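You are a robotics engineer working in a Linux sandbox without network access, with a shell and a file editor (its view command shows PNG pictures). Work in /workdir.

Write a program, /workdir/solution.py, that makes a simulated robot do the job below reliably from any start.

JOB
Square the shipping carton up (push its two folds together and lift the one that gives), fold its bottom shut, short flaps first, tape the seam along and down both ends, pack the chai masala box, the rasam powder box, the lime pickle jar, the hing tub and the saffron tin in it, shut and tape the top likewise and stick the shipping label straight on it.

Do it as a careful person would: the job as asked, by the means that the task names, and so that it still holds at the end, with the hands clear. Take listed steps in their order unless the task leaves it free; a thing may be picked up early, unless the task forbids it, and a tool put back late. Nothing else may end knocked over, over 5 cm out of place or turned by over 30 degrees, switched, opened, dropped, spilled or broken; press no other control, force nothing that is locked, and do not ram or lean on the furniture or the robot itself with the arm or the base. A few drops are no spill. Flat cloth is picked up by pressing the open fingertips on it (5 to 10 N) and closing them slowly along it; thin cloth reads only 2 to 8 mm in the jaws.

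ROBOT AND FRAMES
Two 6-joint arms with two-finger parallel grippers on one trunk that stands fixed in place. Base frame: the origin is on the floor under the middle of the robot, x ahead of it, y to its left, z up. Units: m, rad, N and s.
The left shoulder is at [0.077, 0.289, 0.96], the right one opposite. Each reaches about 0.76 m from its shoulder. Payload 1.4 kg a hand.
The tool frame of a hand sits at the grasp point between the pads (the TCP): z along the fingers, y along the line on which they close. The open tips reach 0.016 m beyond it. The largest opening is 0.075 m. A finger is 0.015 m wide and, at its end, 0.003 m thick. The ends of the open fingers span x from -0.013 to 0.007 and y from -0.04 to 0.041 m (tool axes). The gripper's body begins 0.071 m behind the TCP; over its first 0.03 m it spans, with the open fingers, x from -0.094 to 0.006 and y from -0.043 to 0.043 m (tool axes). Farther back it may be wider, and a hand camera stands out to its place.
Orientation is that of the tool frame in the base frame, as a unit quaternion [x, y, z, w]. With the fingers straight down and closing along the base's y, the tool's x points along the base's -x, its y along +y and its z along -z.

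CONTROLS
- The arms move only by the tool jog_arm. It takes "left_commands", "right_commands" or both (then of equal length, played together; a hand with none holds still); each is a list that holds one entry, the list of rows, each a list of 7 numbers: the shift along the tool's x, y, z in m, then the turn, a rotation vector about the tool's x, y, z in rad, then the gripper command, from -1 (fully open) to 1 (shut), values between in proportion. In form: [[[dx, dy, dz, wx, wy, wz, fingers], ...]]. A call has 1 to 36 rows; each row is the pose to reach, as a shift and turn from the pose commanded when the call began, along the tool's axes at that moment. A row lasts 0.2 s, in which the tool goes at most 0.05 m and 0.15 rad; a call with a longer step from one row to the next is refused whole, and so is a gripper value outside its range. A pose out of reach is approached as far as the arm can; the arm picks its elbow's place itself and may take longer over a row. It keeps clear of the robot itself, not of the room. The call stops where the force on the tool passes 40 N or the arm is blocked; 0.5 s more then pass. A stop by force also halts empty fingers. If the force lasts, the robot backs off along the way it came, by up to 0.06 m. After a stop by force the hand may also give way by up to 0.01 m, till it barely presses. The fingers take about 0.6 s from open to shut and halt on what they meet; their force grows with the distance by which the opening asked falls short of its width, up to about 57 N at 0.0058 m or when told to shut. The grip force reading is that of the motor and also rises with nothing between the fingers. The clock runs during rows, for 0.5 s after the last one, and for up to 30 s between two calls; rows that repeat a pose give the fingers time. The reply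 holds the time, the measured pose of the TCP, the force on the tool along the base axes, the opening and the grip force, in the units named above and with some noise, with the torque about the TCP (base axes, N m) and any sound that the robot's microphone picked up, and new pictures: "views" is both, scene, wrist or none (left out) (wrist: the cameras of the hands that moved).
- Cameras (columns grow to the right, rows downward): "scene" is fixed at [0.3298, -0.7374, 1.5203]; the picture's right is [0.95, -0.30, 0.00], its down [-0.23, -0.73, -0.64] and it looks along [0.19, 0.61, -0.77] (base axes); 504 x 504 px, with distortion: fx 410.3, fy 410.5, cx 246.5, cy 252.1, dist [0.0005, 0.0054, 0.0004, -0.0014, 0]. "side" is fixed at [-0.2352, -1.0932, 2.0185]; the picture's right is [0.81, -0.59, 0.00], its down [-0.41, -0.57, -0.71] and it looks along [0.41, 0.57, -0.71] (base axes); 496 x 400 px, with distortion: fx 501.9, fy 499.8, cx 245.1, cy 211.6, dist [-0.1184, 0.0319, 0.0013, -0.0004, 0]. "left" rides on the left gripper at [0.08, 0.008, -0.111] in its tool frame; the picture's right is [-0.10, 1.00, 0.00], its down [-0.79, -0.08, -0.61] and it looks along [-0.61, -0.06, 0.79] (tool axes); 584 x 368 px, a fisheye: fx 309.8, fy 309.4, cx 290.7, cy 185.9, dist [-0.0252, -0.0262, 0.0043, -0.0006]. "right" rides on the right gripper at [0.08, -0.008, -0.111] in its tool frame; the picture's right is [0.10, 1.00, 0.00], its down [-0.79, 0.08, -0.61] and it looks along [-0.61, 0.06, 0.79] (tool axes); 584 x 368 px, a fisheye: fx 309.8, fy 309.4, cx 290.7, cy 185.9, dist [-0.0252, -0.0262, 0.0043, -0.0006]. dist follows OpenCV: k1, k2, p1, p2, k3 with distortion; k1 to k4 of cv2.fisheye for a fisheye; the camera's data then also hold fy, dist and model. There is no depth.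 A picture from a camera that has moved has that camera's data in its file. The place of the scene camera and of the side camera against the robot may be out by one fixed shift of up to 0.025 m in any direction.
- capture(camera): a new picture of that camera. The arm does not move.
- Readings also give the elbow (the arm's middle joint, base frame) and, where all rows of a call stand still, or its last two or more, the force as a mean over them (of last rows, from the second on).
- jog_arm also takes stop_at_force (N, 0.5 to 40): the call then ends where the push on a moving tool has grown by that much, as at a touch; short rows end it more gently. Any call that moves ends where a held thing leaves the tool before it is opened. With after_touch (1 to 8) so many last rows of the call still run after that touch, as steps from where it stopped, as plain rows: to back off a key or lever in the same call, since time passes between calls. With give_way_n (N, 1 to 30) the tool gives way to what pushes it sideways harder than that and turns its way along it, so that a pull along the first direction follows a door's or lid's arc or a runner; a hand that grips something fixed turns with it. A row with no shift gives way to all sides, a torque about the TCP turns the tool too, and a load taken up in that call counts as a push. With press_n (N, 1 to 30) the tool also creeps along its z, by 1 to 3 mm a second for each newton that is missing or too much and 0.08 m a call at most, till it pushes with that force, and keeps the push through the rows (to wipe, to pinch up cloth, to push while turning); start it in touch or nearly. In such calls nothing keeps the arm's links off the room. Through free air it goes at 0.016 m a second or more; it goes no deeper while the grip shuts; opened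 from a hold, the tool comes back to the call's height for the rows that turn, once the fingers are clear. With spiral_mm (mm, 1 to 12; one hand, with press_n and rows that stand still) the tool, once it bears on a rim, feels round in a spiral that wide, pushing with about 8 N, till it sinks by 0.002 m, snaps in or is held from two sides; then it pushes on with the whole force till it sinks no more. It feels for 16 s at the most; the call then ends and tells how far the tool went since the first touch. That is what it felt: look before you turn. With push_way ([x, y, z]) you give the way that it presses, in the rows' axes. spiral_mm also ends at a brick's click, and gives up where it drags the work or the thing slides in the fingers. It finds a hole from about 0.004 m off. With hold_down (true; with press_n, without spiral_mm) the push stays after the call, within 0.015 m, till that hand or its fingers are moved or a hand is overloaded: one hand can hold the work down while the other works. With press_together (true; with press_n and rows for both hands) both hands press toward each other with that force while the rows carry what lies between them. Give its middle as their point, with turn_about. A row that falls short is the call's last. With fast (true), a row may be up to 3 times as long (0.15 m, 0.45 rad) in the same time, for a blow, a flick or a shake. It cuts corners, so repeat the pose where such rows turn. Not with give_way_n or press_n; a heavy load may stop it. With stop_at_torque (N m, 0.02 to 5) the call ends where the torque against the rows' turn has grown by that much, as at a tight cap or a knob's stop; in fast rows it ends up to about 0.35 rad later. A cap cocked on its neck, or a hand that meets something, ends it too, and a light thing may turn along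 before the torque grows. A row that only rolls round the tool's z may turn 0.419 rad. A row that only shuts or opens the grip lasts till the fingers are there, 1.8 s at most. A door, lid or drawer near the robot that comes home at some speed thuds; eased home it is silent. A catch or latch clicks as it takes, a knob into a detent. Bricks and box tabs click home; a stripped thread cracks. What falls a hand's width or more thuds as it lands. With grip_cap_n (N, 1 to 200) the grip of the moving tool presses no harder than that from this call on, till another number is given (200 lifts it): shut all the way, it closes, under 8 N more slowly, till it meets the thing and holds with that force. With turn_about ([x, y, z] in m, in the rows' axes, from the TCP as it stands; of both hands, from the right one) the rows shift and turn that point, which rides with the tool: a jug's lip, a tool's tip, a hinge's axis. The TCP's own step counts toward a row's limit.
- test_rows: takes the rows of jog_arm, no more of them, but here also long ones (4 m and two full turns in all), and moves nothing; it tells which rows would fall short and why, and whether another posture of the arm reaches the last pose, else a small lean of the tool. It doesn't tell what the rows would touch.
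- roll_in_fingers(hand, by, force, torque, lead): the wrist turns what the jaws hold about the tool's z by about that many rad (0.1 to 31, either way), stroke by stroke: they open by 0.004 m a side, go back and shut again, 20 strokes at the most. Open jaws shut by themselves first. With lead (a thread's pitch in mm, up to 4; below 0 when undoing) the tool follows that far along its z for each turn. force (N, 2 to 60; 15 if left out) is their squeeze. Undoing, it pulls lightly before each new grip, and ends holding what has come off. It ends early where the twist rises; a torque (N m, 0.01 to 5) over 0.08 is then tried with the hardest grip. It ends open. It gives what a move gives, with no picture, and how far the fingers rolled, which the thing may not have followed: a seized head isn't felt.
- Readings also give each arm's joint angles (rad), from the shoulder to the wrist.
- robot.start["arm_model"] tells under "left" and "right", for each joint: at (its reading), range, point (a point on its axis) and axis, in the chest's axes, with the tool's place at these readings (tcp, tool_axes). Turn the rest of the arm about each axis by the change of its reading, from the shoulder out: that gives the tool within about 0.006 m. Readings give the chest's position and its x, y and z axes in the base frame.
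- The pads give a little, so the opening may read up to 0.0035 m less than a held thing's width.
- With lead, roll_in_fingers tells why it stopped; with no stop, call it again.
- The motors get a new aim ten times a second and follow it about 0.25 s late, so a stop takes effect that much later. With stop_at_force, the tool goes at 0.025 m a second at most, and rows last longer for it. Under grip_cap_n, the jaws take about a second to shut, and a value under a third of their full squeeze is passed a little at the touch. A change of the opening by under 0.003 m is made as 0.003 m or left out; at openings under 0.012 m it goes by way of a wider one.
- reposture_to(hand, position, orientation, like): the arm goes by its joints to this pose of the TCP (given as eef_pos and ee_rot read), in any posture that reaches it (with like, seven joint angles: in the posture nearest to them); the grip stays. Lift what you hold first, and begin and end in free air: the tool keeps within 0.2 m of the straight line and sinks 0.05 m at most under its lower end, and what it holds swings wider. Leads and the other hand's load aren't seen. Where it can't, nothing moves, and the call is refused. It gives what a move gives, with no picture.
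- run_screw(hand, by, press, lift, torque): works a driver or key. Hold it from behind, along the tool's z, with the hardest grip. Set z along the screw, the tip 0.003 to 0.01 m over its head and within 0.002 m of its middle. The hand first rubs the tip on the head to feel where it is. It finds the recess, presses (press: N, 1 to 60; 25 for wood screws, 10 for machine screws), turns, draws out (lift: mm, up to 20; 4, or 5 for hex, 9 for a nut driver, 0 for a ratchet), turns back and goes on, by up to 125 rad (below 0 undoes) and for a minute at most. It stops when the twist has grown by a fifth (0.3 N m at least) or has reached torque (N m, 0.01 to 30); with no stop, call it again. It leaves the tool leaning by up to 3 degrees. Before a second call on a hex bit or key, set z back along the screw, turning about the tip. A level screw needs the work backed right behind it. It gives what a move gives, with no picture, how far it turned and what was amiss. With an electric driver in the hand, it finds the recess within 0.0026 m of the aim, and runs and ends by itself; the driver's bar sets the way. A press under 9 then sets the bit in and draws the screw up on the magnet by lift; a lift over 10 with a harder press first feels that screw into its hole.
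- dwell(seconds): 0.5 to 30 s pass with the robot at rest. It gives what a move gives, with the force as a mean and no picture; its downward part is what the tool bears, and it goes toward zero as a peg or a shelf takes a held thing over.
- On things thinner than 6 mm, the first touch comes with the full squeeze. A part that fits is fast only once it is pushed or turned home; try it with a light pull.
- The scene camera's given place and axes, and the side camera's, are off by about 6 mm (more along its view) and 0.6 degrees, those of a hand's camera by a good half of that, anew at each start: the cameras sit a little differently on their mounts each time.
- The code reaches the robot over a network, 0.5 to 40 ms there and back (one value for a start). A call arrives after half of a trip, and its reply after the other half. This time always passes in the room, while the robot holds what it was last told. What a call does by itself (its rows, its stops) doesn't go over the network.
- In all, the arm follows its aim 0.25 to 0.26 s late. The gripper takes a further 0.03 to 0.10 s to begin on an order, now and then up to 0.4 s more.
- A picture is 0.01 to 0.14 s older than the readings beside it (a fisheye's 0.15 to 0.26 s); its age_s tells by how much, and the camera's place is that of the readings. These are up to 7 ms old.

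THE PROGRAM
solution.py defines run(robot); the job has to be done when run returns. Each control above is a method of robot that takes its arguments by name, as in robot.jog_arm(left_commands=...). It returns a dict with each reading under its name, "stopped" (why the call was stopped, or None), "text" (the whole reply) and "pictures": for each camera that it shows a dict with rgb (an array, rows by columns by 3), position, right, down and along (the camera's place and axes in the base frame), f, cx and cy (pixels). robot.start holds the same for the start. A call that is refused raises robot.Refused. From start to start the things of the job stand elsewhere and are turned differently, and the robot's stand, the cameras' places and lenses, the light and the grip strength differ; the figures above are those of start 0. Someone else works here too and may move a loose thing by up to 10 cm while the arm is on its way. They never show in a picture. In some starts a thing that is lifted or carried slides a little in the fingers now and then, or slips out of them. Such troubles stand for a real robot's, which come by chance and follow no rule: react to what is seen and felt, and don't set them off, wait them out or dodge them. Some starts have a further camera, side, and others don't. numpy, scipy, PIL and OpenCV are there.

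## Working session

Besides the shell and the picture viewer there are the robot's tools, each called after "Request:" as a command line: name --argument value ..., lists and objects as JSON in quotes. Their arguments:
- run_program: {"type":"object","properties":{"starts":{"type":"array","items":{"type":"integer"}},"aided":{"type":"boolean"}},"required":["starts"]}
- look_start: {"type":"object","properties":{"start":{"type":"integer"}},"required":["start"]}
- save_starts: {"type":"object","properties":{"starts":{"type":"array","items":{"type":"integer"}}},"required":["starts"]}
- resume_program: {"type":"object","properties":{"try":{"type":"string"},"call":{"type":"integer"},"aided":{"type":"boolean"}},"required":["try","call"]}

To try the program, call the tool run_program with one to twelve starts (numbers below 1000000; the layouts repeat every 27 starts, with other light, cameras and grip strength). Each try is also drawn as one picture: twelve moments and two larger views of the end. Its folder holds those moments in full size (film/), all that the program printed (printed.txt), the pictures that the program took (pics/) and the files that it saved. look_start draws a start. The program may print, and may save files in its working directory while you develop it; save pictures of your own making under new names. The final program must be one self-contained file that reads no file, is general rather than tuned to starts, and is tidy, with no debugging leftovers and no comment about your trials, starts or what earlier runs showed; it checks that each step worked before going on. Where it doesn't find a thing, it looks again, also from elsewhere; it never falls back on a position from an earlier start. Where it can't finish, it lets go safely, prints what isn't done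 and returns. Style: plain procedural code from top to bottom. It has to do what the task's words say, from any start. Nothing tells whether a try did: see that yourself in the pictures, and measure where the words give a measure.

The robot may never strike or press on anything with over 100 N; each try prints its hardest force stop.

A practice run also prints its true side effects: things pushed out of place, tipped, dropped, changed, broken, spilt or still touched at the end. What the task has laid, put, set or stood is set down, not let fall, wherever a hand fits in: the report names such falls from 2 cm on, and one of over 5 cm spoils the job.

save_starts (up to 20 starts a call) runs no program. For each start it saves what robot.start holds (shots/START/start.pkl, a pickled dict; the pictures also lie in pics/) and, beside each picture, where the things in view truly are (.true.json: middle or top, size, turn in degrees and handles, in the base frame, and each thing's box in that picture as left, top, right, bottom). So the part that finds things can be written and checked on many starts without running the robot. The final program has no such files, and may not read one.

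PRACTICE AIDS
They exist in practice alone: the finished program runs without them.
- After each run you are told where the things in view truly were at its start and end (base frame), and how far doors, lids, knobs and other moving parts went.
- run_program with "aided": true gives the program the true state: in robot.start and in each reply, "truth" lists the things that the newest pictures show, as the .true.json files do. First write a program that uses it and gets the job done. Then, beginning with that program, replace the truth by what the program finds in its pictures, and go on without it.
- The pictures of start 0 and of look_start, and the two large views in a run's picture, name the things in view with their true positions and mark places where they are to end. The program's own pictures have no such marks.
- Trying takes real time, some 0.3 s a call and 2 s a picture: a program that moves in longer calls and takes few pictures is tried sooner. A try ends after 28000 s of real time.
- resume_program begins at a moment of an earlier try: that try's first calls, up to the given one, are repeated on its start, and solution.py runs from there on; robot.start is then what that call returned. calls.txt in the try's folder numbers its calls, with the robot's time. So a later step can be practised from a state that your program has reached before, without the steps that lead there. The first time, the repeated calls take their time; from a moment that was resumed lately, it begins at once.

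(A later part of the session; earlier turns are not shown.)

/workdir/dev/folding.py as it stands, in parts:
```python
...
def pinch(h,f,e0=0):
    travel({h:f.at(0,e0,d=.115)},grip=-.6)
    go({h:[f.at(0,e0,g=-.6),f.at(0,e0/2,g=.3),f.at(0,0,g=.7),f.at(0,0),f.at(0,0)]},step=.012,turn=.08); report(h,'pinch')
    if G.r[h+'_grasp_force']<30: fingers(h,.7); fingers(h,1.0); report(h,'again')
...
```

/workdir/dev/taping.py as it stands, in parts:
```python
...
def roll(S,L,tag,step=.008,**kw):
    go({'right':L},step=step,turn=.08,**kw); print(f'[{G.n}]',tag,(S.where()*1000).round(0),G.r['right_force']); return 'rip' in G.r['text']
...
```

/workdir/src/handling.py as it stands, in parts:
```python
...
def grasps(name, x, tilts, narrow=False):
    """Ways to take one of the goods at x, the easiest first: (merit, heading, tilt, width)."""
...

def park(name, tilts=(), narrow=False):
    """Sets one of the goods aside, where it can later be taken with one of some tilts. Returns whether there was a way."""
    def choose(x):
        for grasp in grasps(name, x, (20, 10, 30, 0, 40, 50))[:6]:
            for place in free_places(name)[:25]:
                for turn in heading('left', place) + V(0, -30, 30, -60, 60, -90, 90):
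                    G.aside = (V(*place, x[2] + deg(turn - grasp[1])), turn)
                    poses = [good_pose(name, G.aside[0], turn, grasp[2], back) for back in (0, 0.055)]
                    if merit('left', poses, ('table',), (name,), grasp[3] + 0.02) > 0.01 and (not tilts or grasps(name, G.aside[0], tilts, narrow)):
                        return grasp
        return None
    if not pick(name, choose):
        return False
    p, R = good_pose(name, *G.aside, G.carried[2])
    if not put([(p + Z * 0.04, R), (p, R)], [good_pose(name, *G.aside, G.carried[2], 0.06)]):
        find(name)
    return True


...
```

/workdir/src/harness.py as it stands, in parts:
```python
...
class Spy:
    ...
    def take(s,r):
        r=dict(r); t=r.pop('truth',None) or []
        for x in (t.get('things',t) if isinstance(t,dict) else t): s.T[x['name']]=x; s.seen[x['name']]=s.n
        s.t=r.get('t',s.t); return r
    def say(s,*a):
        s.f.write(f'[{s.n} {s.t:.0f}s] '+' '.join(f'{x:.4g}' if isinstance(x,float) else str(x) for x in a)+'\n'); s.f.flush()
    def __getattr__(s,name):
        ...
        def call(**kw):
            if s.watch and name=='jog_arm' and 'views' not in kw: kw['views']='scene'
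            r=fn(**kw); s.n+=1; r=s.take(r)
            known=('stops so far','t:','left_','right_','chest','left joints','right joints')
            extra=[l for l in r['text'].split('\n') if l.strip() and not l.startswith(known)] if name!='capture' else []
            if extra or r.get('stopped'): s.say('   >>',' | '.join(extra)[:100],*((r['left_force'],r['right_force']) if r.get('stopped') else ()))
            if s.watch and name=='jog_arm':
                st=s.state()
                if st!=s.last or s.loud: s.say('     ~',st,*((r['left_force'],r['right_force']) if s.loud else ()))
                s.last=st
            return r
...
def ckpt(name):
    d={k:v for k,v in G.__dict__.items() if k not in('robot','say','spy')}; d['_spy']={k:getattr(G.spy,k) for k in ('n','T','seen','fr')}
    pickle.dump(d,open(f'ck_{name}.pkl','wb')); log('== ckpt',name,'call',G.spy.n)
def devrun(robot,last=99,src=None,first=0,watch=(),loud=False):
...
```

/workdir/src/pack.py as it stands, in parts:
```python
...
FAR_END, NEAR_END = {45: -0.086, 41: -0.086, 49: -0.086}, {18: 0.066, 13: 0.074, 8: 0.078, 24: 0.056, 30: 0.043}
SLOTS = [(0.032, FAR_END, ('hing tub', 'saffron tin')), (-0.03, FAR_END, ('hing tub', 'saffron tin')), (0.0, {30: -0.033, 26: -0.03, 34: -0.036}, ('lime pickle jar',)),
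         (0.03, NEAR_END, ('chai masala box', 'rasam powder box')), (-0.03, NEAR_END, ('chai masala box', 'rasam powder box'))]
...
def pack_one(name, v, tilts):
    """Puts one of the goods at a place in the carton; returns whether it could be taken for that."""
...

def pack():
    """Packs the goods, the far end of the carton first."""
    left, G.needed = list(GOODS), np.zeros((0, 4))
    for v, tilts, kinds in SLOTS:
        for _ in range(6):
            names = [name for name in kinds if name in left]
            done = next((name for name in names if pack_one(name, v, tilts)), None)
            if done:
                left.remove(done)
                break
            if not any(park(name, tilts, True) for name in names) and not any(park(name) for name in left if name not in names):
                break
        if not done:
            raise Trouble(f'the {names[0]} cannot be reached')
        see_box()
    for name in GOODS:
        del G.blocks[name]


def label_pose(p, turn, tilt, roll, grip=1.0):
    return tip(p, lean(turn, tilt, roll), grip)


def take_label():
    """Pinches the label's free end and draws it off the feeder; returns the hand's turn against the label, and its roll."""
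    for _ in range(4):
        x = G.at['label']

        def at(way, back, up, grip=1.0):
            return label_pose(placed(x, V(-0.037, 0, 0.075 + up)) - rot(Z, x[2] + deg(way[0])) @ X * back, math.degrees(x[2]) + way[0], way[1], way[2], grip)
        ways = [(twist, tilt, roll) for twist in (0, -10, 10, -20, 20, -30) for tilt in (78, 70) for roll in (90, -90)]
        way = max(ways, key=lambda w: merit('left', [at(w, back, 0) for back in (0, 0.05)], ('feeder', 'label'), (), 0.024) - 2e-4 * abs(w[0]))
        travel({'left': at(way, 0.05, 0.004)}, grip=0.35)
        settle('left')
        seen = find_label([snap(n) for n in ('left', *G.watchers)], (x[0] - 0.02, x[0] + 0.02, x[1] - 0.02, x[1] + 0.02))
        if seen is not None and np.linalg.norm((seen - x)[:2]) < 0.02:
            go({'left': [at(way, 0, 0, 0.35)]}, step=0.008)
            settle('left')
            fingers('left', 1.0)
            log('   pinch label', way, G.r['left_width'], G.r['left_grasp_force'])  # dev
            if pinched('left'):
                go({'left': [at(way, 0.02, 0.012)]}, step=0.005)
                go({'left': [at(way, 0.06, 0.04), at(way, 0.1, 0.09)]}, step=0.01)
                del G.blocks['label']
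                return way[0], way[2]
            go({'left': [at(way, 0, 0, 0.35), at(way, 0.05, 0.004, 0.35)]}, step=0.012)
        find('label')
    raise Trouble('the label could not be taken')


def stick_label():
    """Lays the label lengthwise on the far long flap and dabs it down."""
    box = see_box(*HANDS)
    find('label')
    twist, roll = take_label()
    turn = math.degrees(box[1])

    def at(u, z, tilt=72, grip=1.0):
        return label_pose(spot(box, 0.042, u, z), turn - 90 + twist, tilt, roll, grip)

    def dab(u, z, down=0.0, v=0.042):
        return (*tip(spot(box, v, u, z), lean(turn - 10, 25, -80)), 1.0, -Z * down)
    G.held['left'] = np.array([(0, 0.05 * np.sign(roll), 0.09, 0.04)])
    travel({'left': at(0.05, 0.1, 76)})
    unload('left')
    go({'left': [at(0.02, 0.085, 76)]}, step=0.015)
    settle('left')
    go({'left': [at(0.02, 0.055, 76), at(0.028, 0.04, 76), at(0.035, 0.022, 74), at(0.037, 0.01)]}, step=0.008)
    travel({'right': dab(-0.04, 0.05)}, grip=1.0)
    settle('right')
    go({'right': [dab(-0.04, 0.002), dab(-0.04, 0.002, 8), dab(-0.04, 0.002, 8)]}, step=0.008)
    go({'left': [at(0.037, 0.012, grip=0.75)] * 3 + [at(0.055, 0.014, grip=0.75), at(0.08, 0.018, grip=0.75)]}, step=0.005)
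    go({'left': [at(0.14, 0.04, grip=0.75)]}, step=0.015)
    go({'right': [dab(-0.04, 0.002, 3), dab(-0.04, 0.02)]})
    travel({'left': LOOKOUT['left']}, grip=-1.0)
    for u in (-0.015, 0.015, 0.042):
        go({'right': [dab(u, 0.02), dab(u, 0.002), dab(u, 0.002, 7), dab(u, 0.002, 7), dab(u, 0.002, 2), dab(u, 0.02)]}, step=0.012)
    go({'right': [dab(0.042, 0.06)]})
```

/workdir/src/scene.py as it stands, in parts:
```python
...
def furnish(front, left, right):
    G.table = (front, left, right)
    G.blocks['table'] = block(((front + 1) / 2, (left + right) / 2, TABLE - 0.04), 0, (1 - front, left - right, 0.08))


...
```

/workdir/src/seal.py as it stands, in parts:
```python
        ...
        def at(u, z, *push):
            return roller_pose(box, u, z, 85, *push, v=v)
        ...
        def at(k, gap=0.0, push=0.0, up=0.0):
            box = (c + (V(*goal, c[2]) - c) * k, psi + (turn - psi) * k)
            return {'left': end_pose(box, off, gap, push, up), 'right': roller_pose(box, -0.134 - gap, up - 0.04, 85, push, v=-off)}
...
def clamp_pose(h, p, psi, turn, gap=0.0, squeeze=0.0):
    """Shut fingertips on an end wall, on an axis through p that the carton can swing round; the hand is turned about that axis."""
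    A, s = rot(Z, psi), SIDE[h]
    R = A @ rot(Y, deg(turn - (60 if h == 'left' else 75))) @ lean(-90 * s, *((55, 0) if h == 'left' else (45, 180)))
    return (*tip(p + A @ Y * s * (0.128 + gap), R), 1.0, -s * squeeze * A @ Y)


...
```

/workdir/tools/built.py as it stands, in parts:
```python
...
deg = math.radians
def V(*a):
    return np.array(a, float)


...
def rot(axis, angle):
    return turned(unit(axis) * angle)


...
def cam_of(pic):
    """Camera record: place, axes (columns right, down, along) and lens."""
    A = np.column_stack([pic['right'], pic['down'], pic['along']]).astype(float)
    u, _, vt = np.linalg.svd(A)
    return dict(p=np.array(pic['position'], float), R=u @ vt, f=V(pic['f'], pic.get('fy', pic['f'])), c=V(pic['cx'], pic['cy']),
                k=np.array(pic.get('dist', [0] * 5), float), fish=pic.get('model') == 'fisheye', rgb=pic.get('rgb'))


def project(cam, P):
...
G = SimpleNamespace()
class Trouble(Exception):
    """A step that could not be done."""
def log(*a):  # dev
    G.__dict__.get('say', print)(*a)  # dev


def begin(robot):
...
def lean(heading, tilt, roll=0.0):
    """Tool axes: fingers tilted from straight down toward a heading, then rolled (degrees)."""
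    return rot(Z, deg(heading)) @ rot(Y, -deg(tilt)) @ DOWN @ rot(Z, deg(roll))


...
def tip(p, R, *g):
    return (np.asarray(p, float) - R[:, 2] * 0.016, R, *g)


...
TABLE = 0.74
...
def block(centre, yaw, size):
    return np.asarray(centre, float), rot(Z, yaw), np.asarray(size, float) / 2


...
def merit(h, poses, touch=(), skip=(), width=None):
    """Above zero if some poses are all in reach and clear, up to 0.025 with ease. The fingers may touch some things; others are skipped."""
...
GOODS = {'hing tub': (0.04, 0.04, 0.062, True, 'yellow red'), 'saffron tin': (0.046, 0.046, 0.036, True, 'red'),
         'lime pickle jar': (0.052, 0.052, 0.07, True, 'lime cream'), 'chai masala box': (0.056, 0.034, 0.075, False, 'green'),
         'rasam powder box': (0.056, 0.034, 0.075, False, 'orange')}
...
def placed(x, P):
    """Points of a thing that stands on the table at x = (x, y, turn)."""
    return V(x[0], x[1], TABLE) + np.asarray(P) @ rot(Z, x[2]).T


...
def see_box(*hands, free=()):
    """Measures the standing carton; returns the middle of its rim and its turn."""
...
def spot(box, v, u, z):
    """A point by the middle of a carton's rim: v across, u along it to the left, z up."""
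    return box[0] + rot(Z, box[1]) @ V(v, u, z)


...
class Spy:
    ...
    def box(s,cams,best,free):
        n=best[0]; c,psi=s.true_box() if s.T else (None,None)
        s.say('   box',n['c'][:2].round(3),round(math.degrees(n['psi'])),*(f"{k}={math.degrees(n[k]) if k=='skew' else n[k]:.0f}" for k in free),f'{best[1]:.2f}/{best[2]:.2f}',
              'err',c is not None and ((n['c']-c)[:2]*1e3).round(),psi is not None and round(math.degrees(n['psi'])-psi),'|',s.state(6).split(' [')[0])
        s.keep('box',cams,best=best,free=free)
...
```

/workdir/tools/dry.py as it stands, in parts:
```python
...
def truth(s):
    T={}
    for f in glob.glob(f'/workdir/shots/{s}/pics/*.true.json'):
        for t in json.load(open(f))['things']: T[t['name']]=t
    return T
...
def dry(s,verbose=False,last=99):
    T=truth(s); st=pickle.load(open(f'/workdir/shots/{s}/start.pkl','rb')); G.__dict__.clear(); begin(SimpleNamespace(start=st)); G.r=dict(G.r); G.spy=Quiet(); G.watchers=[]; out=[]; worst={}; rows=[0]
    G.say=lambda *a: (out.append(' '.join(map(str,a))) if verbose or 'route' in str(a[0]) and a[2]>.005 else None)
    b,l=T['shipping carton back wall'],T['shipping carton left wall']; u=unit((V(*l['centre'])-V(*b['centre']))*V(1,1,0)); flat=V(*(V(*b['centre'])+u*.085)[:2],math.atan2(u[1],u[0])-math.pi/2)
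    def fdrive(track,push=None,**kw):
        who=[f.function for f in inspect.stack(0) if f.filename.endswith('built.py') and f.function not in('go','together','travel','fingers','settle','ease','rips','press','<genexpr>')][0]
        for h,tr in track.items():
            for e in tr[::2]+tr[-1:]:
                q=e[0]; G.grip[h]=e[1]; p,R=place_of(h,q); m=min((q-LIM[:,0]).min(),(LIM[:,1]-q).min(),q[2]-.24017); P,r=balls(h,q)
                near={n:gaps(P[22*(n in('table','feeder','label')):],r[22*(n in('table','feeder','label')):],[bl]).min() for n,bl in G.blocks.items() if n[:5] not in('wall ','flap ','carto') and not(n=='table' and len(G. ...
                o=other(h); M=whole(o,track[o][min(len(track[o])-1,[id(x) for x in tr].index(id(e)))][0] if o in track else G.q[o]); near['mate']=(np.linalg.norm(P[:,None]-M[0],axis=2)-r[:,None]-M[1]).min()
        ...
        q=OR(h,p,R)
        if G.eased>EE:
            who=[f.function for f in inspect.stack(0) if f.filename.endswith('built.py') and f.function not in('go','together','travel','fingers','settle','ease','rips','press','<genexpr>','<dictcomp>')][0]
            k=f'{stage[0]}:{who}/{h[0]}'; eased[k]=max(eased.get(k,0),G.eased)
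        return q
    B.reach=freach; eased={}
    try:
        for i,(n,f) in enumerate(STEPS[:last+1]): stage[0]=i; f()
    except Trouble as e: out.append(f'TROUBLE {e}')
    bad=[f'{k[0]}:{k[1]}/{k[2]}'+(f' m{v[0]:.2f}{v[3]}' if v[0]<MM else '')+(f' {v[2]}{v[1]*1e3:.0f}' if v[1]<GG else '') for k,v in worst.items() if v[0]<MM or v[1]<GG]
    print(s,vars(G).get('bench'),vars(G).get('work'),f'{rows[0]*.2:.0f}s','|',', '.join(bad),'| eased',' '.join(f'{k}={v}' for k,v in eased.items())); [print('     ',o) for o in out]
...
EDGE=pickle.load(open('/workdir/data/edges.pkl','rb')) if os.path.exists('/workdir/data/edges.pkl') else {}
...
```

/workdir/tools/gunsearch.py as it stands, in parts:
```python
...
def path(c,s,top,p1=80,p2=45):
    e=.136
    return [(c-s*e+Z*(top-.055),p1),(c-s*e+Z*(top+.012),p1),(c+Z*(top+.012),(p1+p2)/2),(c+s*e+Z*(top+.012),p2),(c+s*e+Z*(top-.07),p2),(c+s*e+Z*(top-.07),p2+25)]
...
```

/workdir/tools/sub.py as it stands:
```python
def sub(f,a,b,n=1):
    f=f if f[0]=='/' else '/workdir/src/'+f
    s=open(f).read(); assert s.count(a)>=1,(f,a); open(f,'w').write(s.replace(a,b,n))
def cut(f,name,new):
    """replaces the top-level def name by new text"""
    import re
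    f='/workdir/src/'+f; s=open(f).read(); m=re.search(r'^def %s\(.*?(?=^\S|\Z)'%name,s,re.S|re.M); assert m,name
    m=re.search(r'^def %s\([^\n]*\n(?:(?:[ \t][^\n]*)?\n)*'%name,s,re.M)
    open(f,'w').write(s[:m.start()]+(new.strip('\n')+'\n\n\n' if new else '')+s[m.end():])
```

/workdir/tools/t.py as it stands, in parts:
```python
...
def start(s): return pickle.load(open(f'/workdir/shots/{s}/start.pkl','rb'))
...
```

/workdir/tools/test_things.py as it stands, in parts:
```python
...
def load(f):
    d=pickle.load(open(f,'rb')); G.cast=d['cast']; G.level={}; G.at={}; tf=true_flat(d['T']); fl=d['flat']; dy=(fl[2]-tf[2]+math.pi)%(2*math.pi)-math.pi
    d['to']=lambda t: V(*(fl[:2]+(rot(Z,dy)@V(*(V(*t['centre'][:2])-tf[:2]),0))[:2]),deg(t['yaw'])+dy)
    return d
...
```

```bash
cd /workdir; python3 - <<'E'
import sys; sys.path.insert(0,'tools')
from sub import *
sub('pack.py',"('hing tub', 'saffron tin')","('saffron tin', 'hing tub')",2)
sub('seal.py',"((55, 0) if h == 'left' else (45, 180))","((55 - turn / 8, 0) if h == 'left' else (45, 180))")
sub('/workdir/tools/dry.py',"except Trouble as e: out.append(f'TROUBLE {e}')","except Trouble as e: out.append(f'TROUBLE {e} '+str({n[:4]:G.at[n].round(2).tolist() for n in (*GOODS,'label')}))")
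E
python3 tools/build.py; V=1 LAST=6 python3 tools/dry.py 4 6 24 | grep -v -E "pinch|short|far|near|laid|crack|bridge|shut|held| 75| 150|drag" | cut -c1-250
```

```text
         places [ 0.47 -0.2 ] [ 0.44 -0.14] [ 0.43   -0.61    0.5236] [ 0.296  0.452 -0.734]
         gun at hover [0. 0. 0.] 1 1
         gripped gun 0.0215 58
         in the way ['lime pickle jar']
         gripped lime pickle jar 0.051 0.052
         put lime pickle jar 0.051 [0. 0. 0.]
         !! route right 0.004 [np.float64(0.117), np.float64(0.021)]
         gun at hover [0. 0. 0.] 1 1
         gripped gun 0.0215 58
         slot hing tub 0.004 -70 [ 0.023 45.    49.     0.04 ]
         gripped hing tub 0.039 0.04
         put hing tub 0.039 [0. 0. 0.]
         gripped lime pickle jar 0.051 0.052
         put lime pickle jar 0.051 [0. 0. 0.]
         gripped lime pickle jar 0.051 0.052
         put lime pickle jar 0.051 [0. 0. 0.]
         gripped lime pickle jar 0.051 0.052
         put lime pickle jar 0.051 [0. 0. 0.]
         gripped lime pickle jar 0.051 0.052
         put lime pickle jar 0.051 [0. 0. 0.]
         gripped lime pickle jar 0.051 0.052
         put lime pickle jar 0.051 [0. 0. 0.]
         gripped lime pickle jar 0.051 0.052
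         put lime pickle jar 0.051 [0. 0. 0.]
      TROUBLE the saffron tin cannot be reached {'hing': [0.45, -0.23, 0.82], 'saff': [0.5, 0.4, -2.84], 'lime': [0.34, 0.1, -1.42], 'chai': [0.36, 0.27, 1.75], 'rasa': [0.45, 0.16, 0.63], 'labe': [0.59, 0.22, 0.44]}
         places [ 0.47 -0.2 ] [ 0.447 -0.14 ] [ 0.43   -0.61    0.5236] [ 0.342  0.406 -0.792]
         gun at hover [0. 0. 0.] 1 1
         gripped gun 0.0215 58
         in the way ['rasam powder box']
         gripped rasam powder box 0.033 0.034
         put rasam powder box 0.033 [0. 0. 0.]
         !! route right 0.003 [np.float64(0.117), np.float64(0.021)]
         gun at hover [0. 0. 0.] 1 1
         gripped gun 0.0215 58
         slot saffron tin -0.001 -70 [  0.003 -15.     45.      0.046]
         gripped saffron tin 0.045 0.046
         put saffron tin 0.045 [0. 0. 0.]
         slot hing tub 0.005 -105 [ 0.025  0.    49.     0.04 ]
         gripped hing tub 0.039 0.04
         put hing tub 0.039 [0. 0. 0.]
         gripped chai masala box 0.033 0.034
         put chai masala box 0.033 [0. 0. 0.]
         gripped chai masala box 0.033 0.034
         put chai masala box 0.033 [0. 0. 0.]
         gripped chai masala box 0.033 0.034
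         put chai masala box 0.033 [0. 0. 0.]
         gripped chai masala box 0.033 0.034
         put chai masala box 0.033 [0. 0. 0.]
         gripped chai masala box 0.033 0.034
         put chai masala box 0.033 [0. 0. 0.]
         gripped chai masala box 0.033 0.034
         put chai masala box 0.033 [0. 0. 0.]
      TROUBLE the lime pickle jar cannot be reached {'hing': [0.4, -0.23, -2.23], 'saff': [0.46, -0.23, -0.02], 'lime': [0.72, -0.01, 2.09], 'chai': [0.49, 0.22, -0.19], 'rasa': [0.43, 0.32, 0.05], 'labe': [0.68, 0.14, 0.03]}
         places [ 0.47 -0.2 ] [ 0.44 -0.14] [ 0.43   -0.61    0.5236] [ 0.3   0.4  -0.76]
         gun at hover [0. 0. 0.] 1 1
         gripped gun 0.0215 58
         in the way ['hing tub']
         gripped hing tub 0.039 0.04
         put hing tub 0.039 [0. 0. 0.]
         !! route right 0.004 [np.float64(0.117), np.float64(0.021)]
         gun at hover [0. 0. 0.] 1 1
         gripped gun 0.0215 58
         slot saffron tin 0.002 -70 [  0.024 -15.     49.      0.046]
         gripped saffron tin 0.045 0.046
         put saffron tin 0.045 [0. 0. 0.]
         slot hing tub 0.005 -105 [ 0.017  0.    49.     0.04 ]
         gripped hing tub 0.039 0.04
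         put hing tub 0.039 [0. 0. 0.]
         gripped lime pickle jar 0.051 0.052
         put lime pickle jar 0.051 [0. 0. 0.]
         slot chai masala box 0.007 -90 [ 0.025 -9.    18.     0.034]
         gripped chai masala box 0.033 0.034
         put chai masala box 0.033 [0. 0. 0.]
         slot rasam powder box -0.002 -90 [ 0.    63.    30.     0.034]
         gripped rasam powder box 0.033 0.034
         put rasam powder box 0.033 [0. 0. 0.]
```

```bash
cd /workdir; python3 - <<'E'
import sys; sys.path.insert(0,'tools')
from dry import *
ims=[]
for s in (0,4):
    st=pickle.load(open(f'/workdir/shots/{s}/start.pkl','rb'))
    row=[]
    for n in ('scene','side'):
        if n not in st['pictures']: row.append(np.zeros((600,600,3),np.uint8)); continue
        cam=cam_of(st['pictures'][n]); im=cv2.resize(cam['rgb'][...,::-1].copy(),None,fx=2,fy=2)
        for y,z,c in ((EDGE[s][1],TABLE,(0,255,0)),(EDGE[s][1],0,(255,0,0)),(.41,0,(0,0,255)),(.5,0,(255,0,255))):
            for p in project(cam,np.array([(x,y,z) for x in np.arange(-.4,1,.04)])): cv2.circle(im,tuple((p*2).astype(int)),1,c,-1)
        row.append(im[:600,:600] if n=='scene' else im[:600,:600])
    ims.append(np.hstack(row))
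cv2.imwrite('v/a.png',np.vstack(ims))
E
```

```text
(no output)
```

View /workdir/v/a.png

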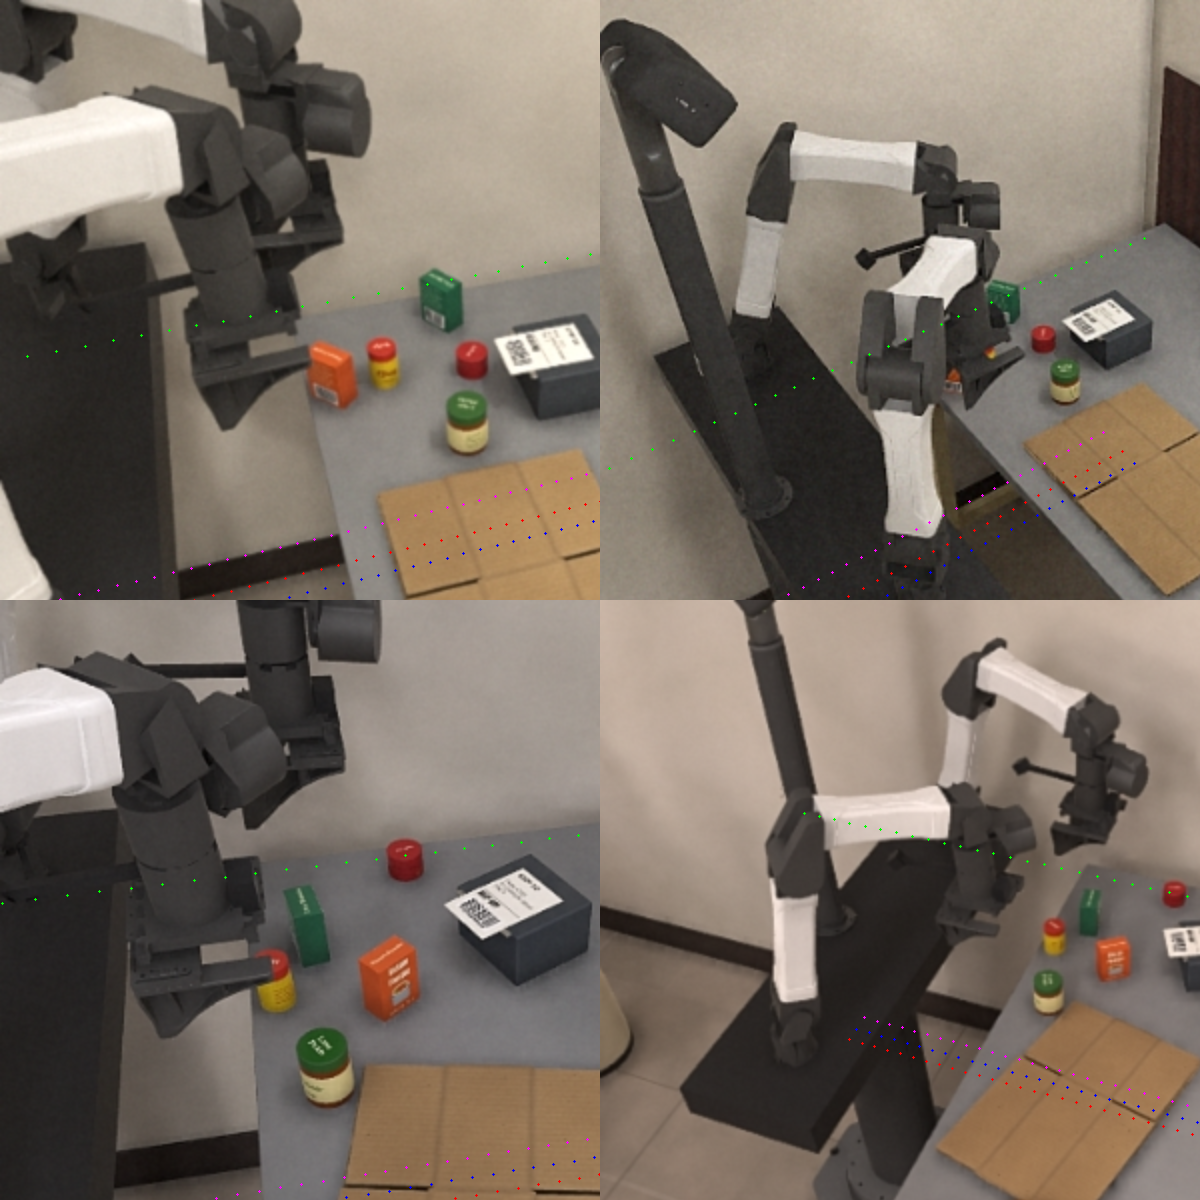

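```bash
cd /workdir; python3 - <<'E'
import sys; sys.path.insert(0,'tools')
from sub import *
sub('scene.py',"""    G.blocks['table'] = block(""","""    G.blocks['wall'] = block((0.5, left + 0.11, 1), 0, (2, 0.1, 2))
    G.blocks['table'] = block(""")
sub('handling.py',"(20, 10, 30, 0, 40, 50))[:6]","(20, 10, 30, 0, 40, 50, 56, 61, 66))[:6]")
E
python3 tools/build.py; python3 - <<'E'
import sys; sys.path.insert(0,'/workdir/tools')
from dry import *
st=pickle.load(open(f'/workdir/shots/0/start.pkl','rb')); begin(SimpleNamespace(start=st)); furnish(.3,.46,-.84)
rows=[]
for s in range(27):
    T=truth(s)
    for n in GOODS:
        if n in T:
            c=T[n]['centre']; r=math.hypot(c[0]-.06,c[1]-.3)
            if r>.6 or r<.3 or c[1]<-.03:
                x=V(*c[:2],deg(T[n]['yaw'])); g=grasps(n,x,(20, 10, 30, 0, 40, 50, 56, 61, 66)); print(s,n,c[:2],round(r,2),T[n]['yaw'],len(g),np.round(g[:1],3))
        else: print(s,n,'unseen')
E
```

```text
1 chai masala box [0.359, -0.049] 0.46 -123.0 21 [[  0.025 -33.     20.      0.056]]
3 rasam powder box [0.356, 0.278] 0.3 25.0 19 [[ 0.024 25.    20.     0.034]]
4 hing tub [0.32, 0.184] 0.28 162.0 101 [[  0.025 -30.     20.      0.04 ]]
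5 hing tub [0.658, 0.027] 0.66 -71.0 17 [[  0.024 -30.     50.      0.04 ]]
6 lime pickle jar [0.718, -0.009] 0.73 120.0 2 [[  0.008 -30.     66.      0.052]]
8 rasam powder box [0.322, 0.211] 0.28 87.0 16 [[  0.025 357.     20.      0.056]]
10 chai masala box [0.31, -0.04] 0.42 -100.0 18 [[  0.024 -10.     20.      0.056]]
16 rasam powder box [0.287, 0.25] 0.23 90.0 13 [[  0.025 360.     20.      0.056]]
20 saffron tin [0.661, 0.017] 0.66 164.0 5 [[  0.014 -30.     50.      0.046]]
20 chai masala box [0.292, 0.207] 0.25 -78.0 16 [[ 0.024 12.    20.     0.056]]
23 saffron tin [0.357, -0.069] 0.47 57.0 101 [[  0.025 -45.     20.      0.046]]
24 lime pickle jar [0.352, 0.323] 0.29 37.0 97 [[ 0.025  0.    20.     0.052]]
24 chai masala box [0.337, 0.244] 0.28 -9.0 15 [[ 0.025 -9.    20.     0.034]]
```

```bash
cd /workdir; python3 - <<'E'
import sys; sys.path.insert(0,'tools')
from sub import *
cut('pack.py','pack','''
def pack():
    """Packs the goods, the far end of the carton first."""
    left, G.needed = list(GOODS), np.zeros((0, 4))
    for v, tilts, kinds in SLOTS:
        names, moved = [name for name in kinds if name in left], []
        while not (done := next((name for name in names if pack_one(name, v, tilts)), None)):
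            others = sorted(set(left) - set(names), key=lambda name: np.linalg.norm((G.at[name] - G.at[names[0]])[:2]))
            moved.append(next((name for name in names + others if name not in moved and park(name, tilts if name in names else ())), None))
            if moved[-1] is None:
                raise Trouble(f'the {names[0]} cannot be reached')
        left.remove(done)
        see_box()
    for name in GOODS:
        del G.blocks[name]
''')
sub('handling.py',"def park(name, tilts=(), narrow=False):","def park(name, tilts=()):")
sub('handling.py',"grasps(name, G.aside[0], tilts, narrow)","grasps(name, G.aside[0], tilts, True)")
cut('pack.py','label_pose','''
def laying_pose(way, u, z, tilt=72, grip=1.0):
    """The left hand's pose with the label's free end over the far long flap; way is (turn against the label, tilt, roll) of its pinch."""
    return tip(spot((G.box.c, G.box.psi), 0.042, u, z), lean(math.degrees(G.box.psi) - 90 + way[0], tilt, way[2]), grip)
''')
sub('pack.py','''    """Pinches the label's free end and draws it off the feeder; returns the hand's turn against the label, and its roll."""''','''    """Pinches the label's free end and draws it off the feeder; returns the way it is held."""''')
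sub('pack.py','''            return label_pose(placed(x, V(-0.037, 0, 0.075 + up)) - rot(Z, x[2] + deg(way[0])) @ X * back, math.degrees(x[2]) + way[0], way[1], way[2], grip)
        ways = [(twist, tilt, roll) for twist in (0, -10, 10, -20, 20, -30) for tilt in (78, 70) for roll in (90, -90)]
        way = max(ways, key=lambda w: merit('left', [at(w, back, 0) for back in (0, 0.05)], ('feeder', 'label'), (), 0.024) - 2e-4 * abs(w[0]))
''','''            return tip(placed(x, V(-0.037 - back, 0, 0.075 + up)), lean(math.degrees(x[2]) + way[0], *way[1:]), grip)

        def ease(way):
            poses = [at(way, 0, 0), at(way, 0.05, 0), at(way, 0.09, 0.09), laying_pose(way, 0.02, 0.085, 76), laying_pose(way, 0.14, 0.04)]
            return merit('left', poses, ('feeder', 'label'), (), 0.024) - 3e-4 * abs(way[0])
        way = max(((twist, tilt, roll) for twist in (0, -10, 10, -20, 20, -30) for tilt in (78, 70) for roll in (90, -90)), key=ease)
''')
sub('pack.py',"at(way, 0.1, 0.09)]}, step=0.01)","at(way, 0.09, 0.09)]}, step=0.01)")
sub('pack.py',"return way[0], way[2]","return way")
sub('pack.py','''    twist, roll = take_label()
    turn = math.degrees(box[1])

    def at(u, z, tilt=72, grip=1.0):
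        return label_pose(spot(box, 0.042, u, z), turn - 90 + twist, tilt, roll, grip)
''','''    way = take_label()

    def at(*a, **kw):
        return laying_pose(way, *a, **kw)
''')
sub('pack.py',"lean(turn - 10, 25, -80)","rot(Z, box[1]) @ lean(-10, 25, -80)")
sub('pack.py',"0.05 * np.sign(roll)","0.05 * np.sign(way[2])")
sub('/workdir/tools/dry.py',"'route' in str(a[0]) and a[2]>.005 else","'route' in str(a[0]) and a[2]>.005 or 'pinch label' in a[0] else")
E
python3 tools/build.py; (EE=7 timeout 550 python3 tools/dry.py $(seq 0 13) > v/d1.txt 2>&1 &  EE=7 timeout 550 python3 tools/dry.py $(seq 14 26) > v/d2.txt 2>&1; wait); cat v/d1.txt v/d2.txt | tr -d '\n' | sed 's/ 0.003 58/\n/g; s/  */ /g' | cut -c1-330
```

```text
0 [ 0.45 -0.2 ] [ 0.443 -0.14 ] 718s | | eased pinch label (-10, 70, 90)
1 [ 0.47 -0.27] [ 0.44 -0.14] 738s | | eased pinch label (-20, 70, -90)
2 [ 0.47 -0.2 ] [ 0.445 -0.14 ] 720s | 6:put/l hing tub2 | eased pinch label (-30, 70, -90)
3 [ 0.45 -0.24] [ 0.44 -0.14] 730s | | eased pinch label (-20, 70, -90)
4 [ 0.47 -0.2 ] [ 0.44 -0.14] 721s | | eased pinch label (0, 78, 90)
5 [ 0.47 -0.2 ] [ 0.44 -0.14] 718s | | eased pinch label (0, 70, 90)
6 [ 0.47 -0.2 ] [ 0.447 -0.14 ] 729s | 6:put/l hing tub1 | eased pinch label (0, 78, 90)
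7 [ 0.43 -0.2 ] [ 0.44 -0.14] 731s | 9:take_label/l m0.05j6 | eased pinch label (-10, 78, -90)
8 [ 0.47 -0.2 ] [ 0.44 -0.14] 707s | | eased pinch label (-10, 70, -90)
9 [ 0.45 -0.2 ] [ 0.44 -0.14] 727s | | eased pinch label (-20, 70, -90)
10 [ 0.47 -0.27] [ 0.425 -0.14 ] 722s | | eased pinch label (-20, 70, -90)
11 [ 0.47 -0.28] [ 0.44 -0.14] 740s | | eased 1:bend_open/r=8 pinch label (-20, 70, -90)
12 [ 0.47 -0.2 ] [ 0.44 -0.14] 733s | | eased pinch label (-10, 70, 90)
13 [ 0.47 -0.2 ] [ 0.44 -0.14] 750s | | eased pinch label (0, 78, 90)
14 [ 0.47 -0.2 ] [ 0.44 -0.14] 703s | | eased pinch label (0, 70, 90)
15 [ 0.47 -0.2 ] [ 0.44 -0.14] 713s | | eased pinch label (-20, 70, -90)
16 [ 0.47 -0.23] [ 0.44 -0.14] 724s | | eased pinch label (-20, 70, 90)
17 [ 0.45 -0.2 ] [ 0.44 -0.14] 730s | | eased pinch label (0, 70, 90)
18 [ 0.45 -0.2 ] [ 0.44 -0.14] 737s | | eased pinch label (-10, 70, 90)
19 [ 0.47 -0.2 ] [ 0.44 -0.14] 717s | 9:take_label/l m-0.01j6, 9:stick_label/l m0.03j6 | eased pinch label (-10, 78, -90)
20 [ 0.47 -0.2 ] [ 0.44 -0.14] 728s | | eased pinch label (0, 70, 90)
21 [ 0.47 -0.2 ] [ 0.44 -0.14] 729s | | eased pinch label (0, 70, 90)
22 [ 0.47 -0.2 ] [ 0.44 -0.14] 719s | | eased pinch label (0, 70, 90)
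23 [ 0.43 -0.2 ] [ 0.44 -0.14] 734s | | eased pinch label (-30, 70, -90)
24 [ 0.47 -0.2 ] [ 0.44 -0.14] 720s | 6:put/l hing tub2 | eased pinch label (10, 70, 90)
25 [ 0.47 -0.2 ] [ 0.44 -0.14] 733s | 6:put/l hing tub2, 9:take_label/l m0.03j6, 9:stick_label/l m0.07j6 | eased pinch label (0, 78, -90)
26 [ 0.47 -0.2 ] [ 0.44 -0.14] 731s | | eased pinch label (0, 70, 90)
```

```bash
cd /workdir; python3 - <<'E'
import sys; sys.path.insert(0,'tools')
from sub import *
sub('harness.py',"r=fn(**kw); s.n+=1; r=s.take(r)","r=fn(**kw); s.n+=1\n            if s.n==36: s.say('truth without picture:',name,len(r.get('truth') or []),list(r['pictures']))\n            r=s.take(r)")
sub('harness.py',"log('== ckpt',name,'call',G.spy.n)","log('== ckpt',name,'call',G.spy.n,time.strftime('%H:%M:%S'),f'cpu {time.process_time():.0f}')")
E
python3 tools/build.py 'last=5,watch=(3,4,5)'
```

```text
(no output)
```

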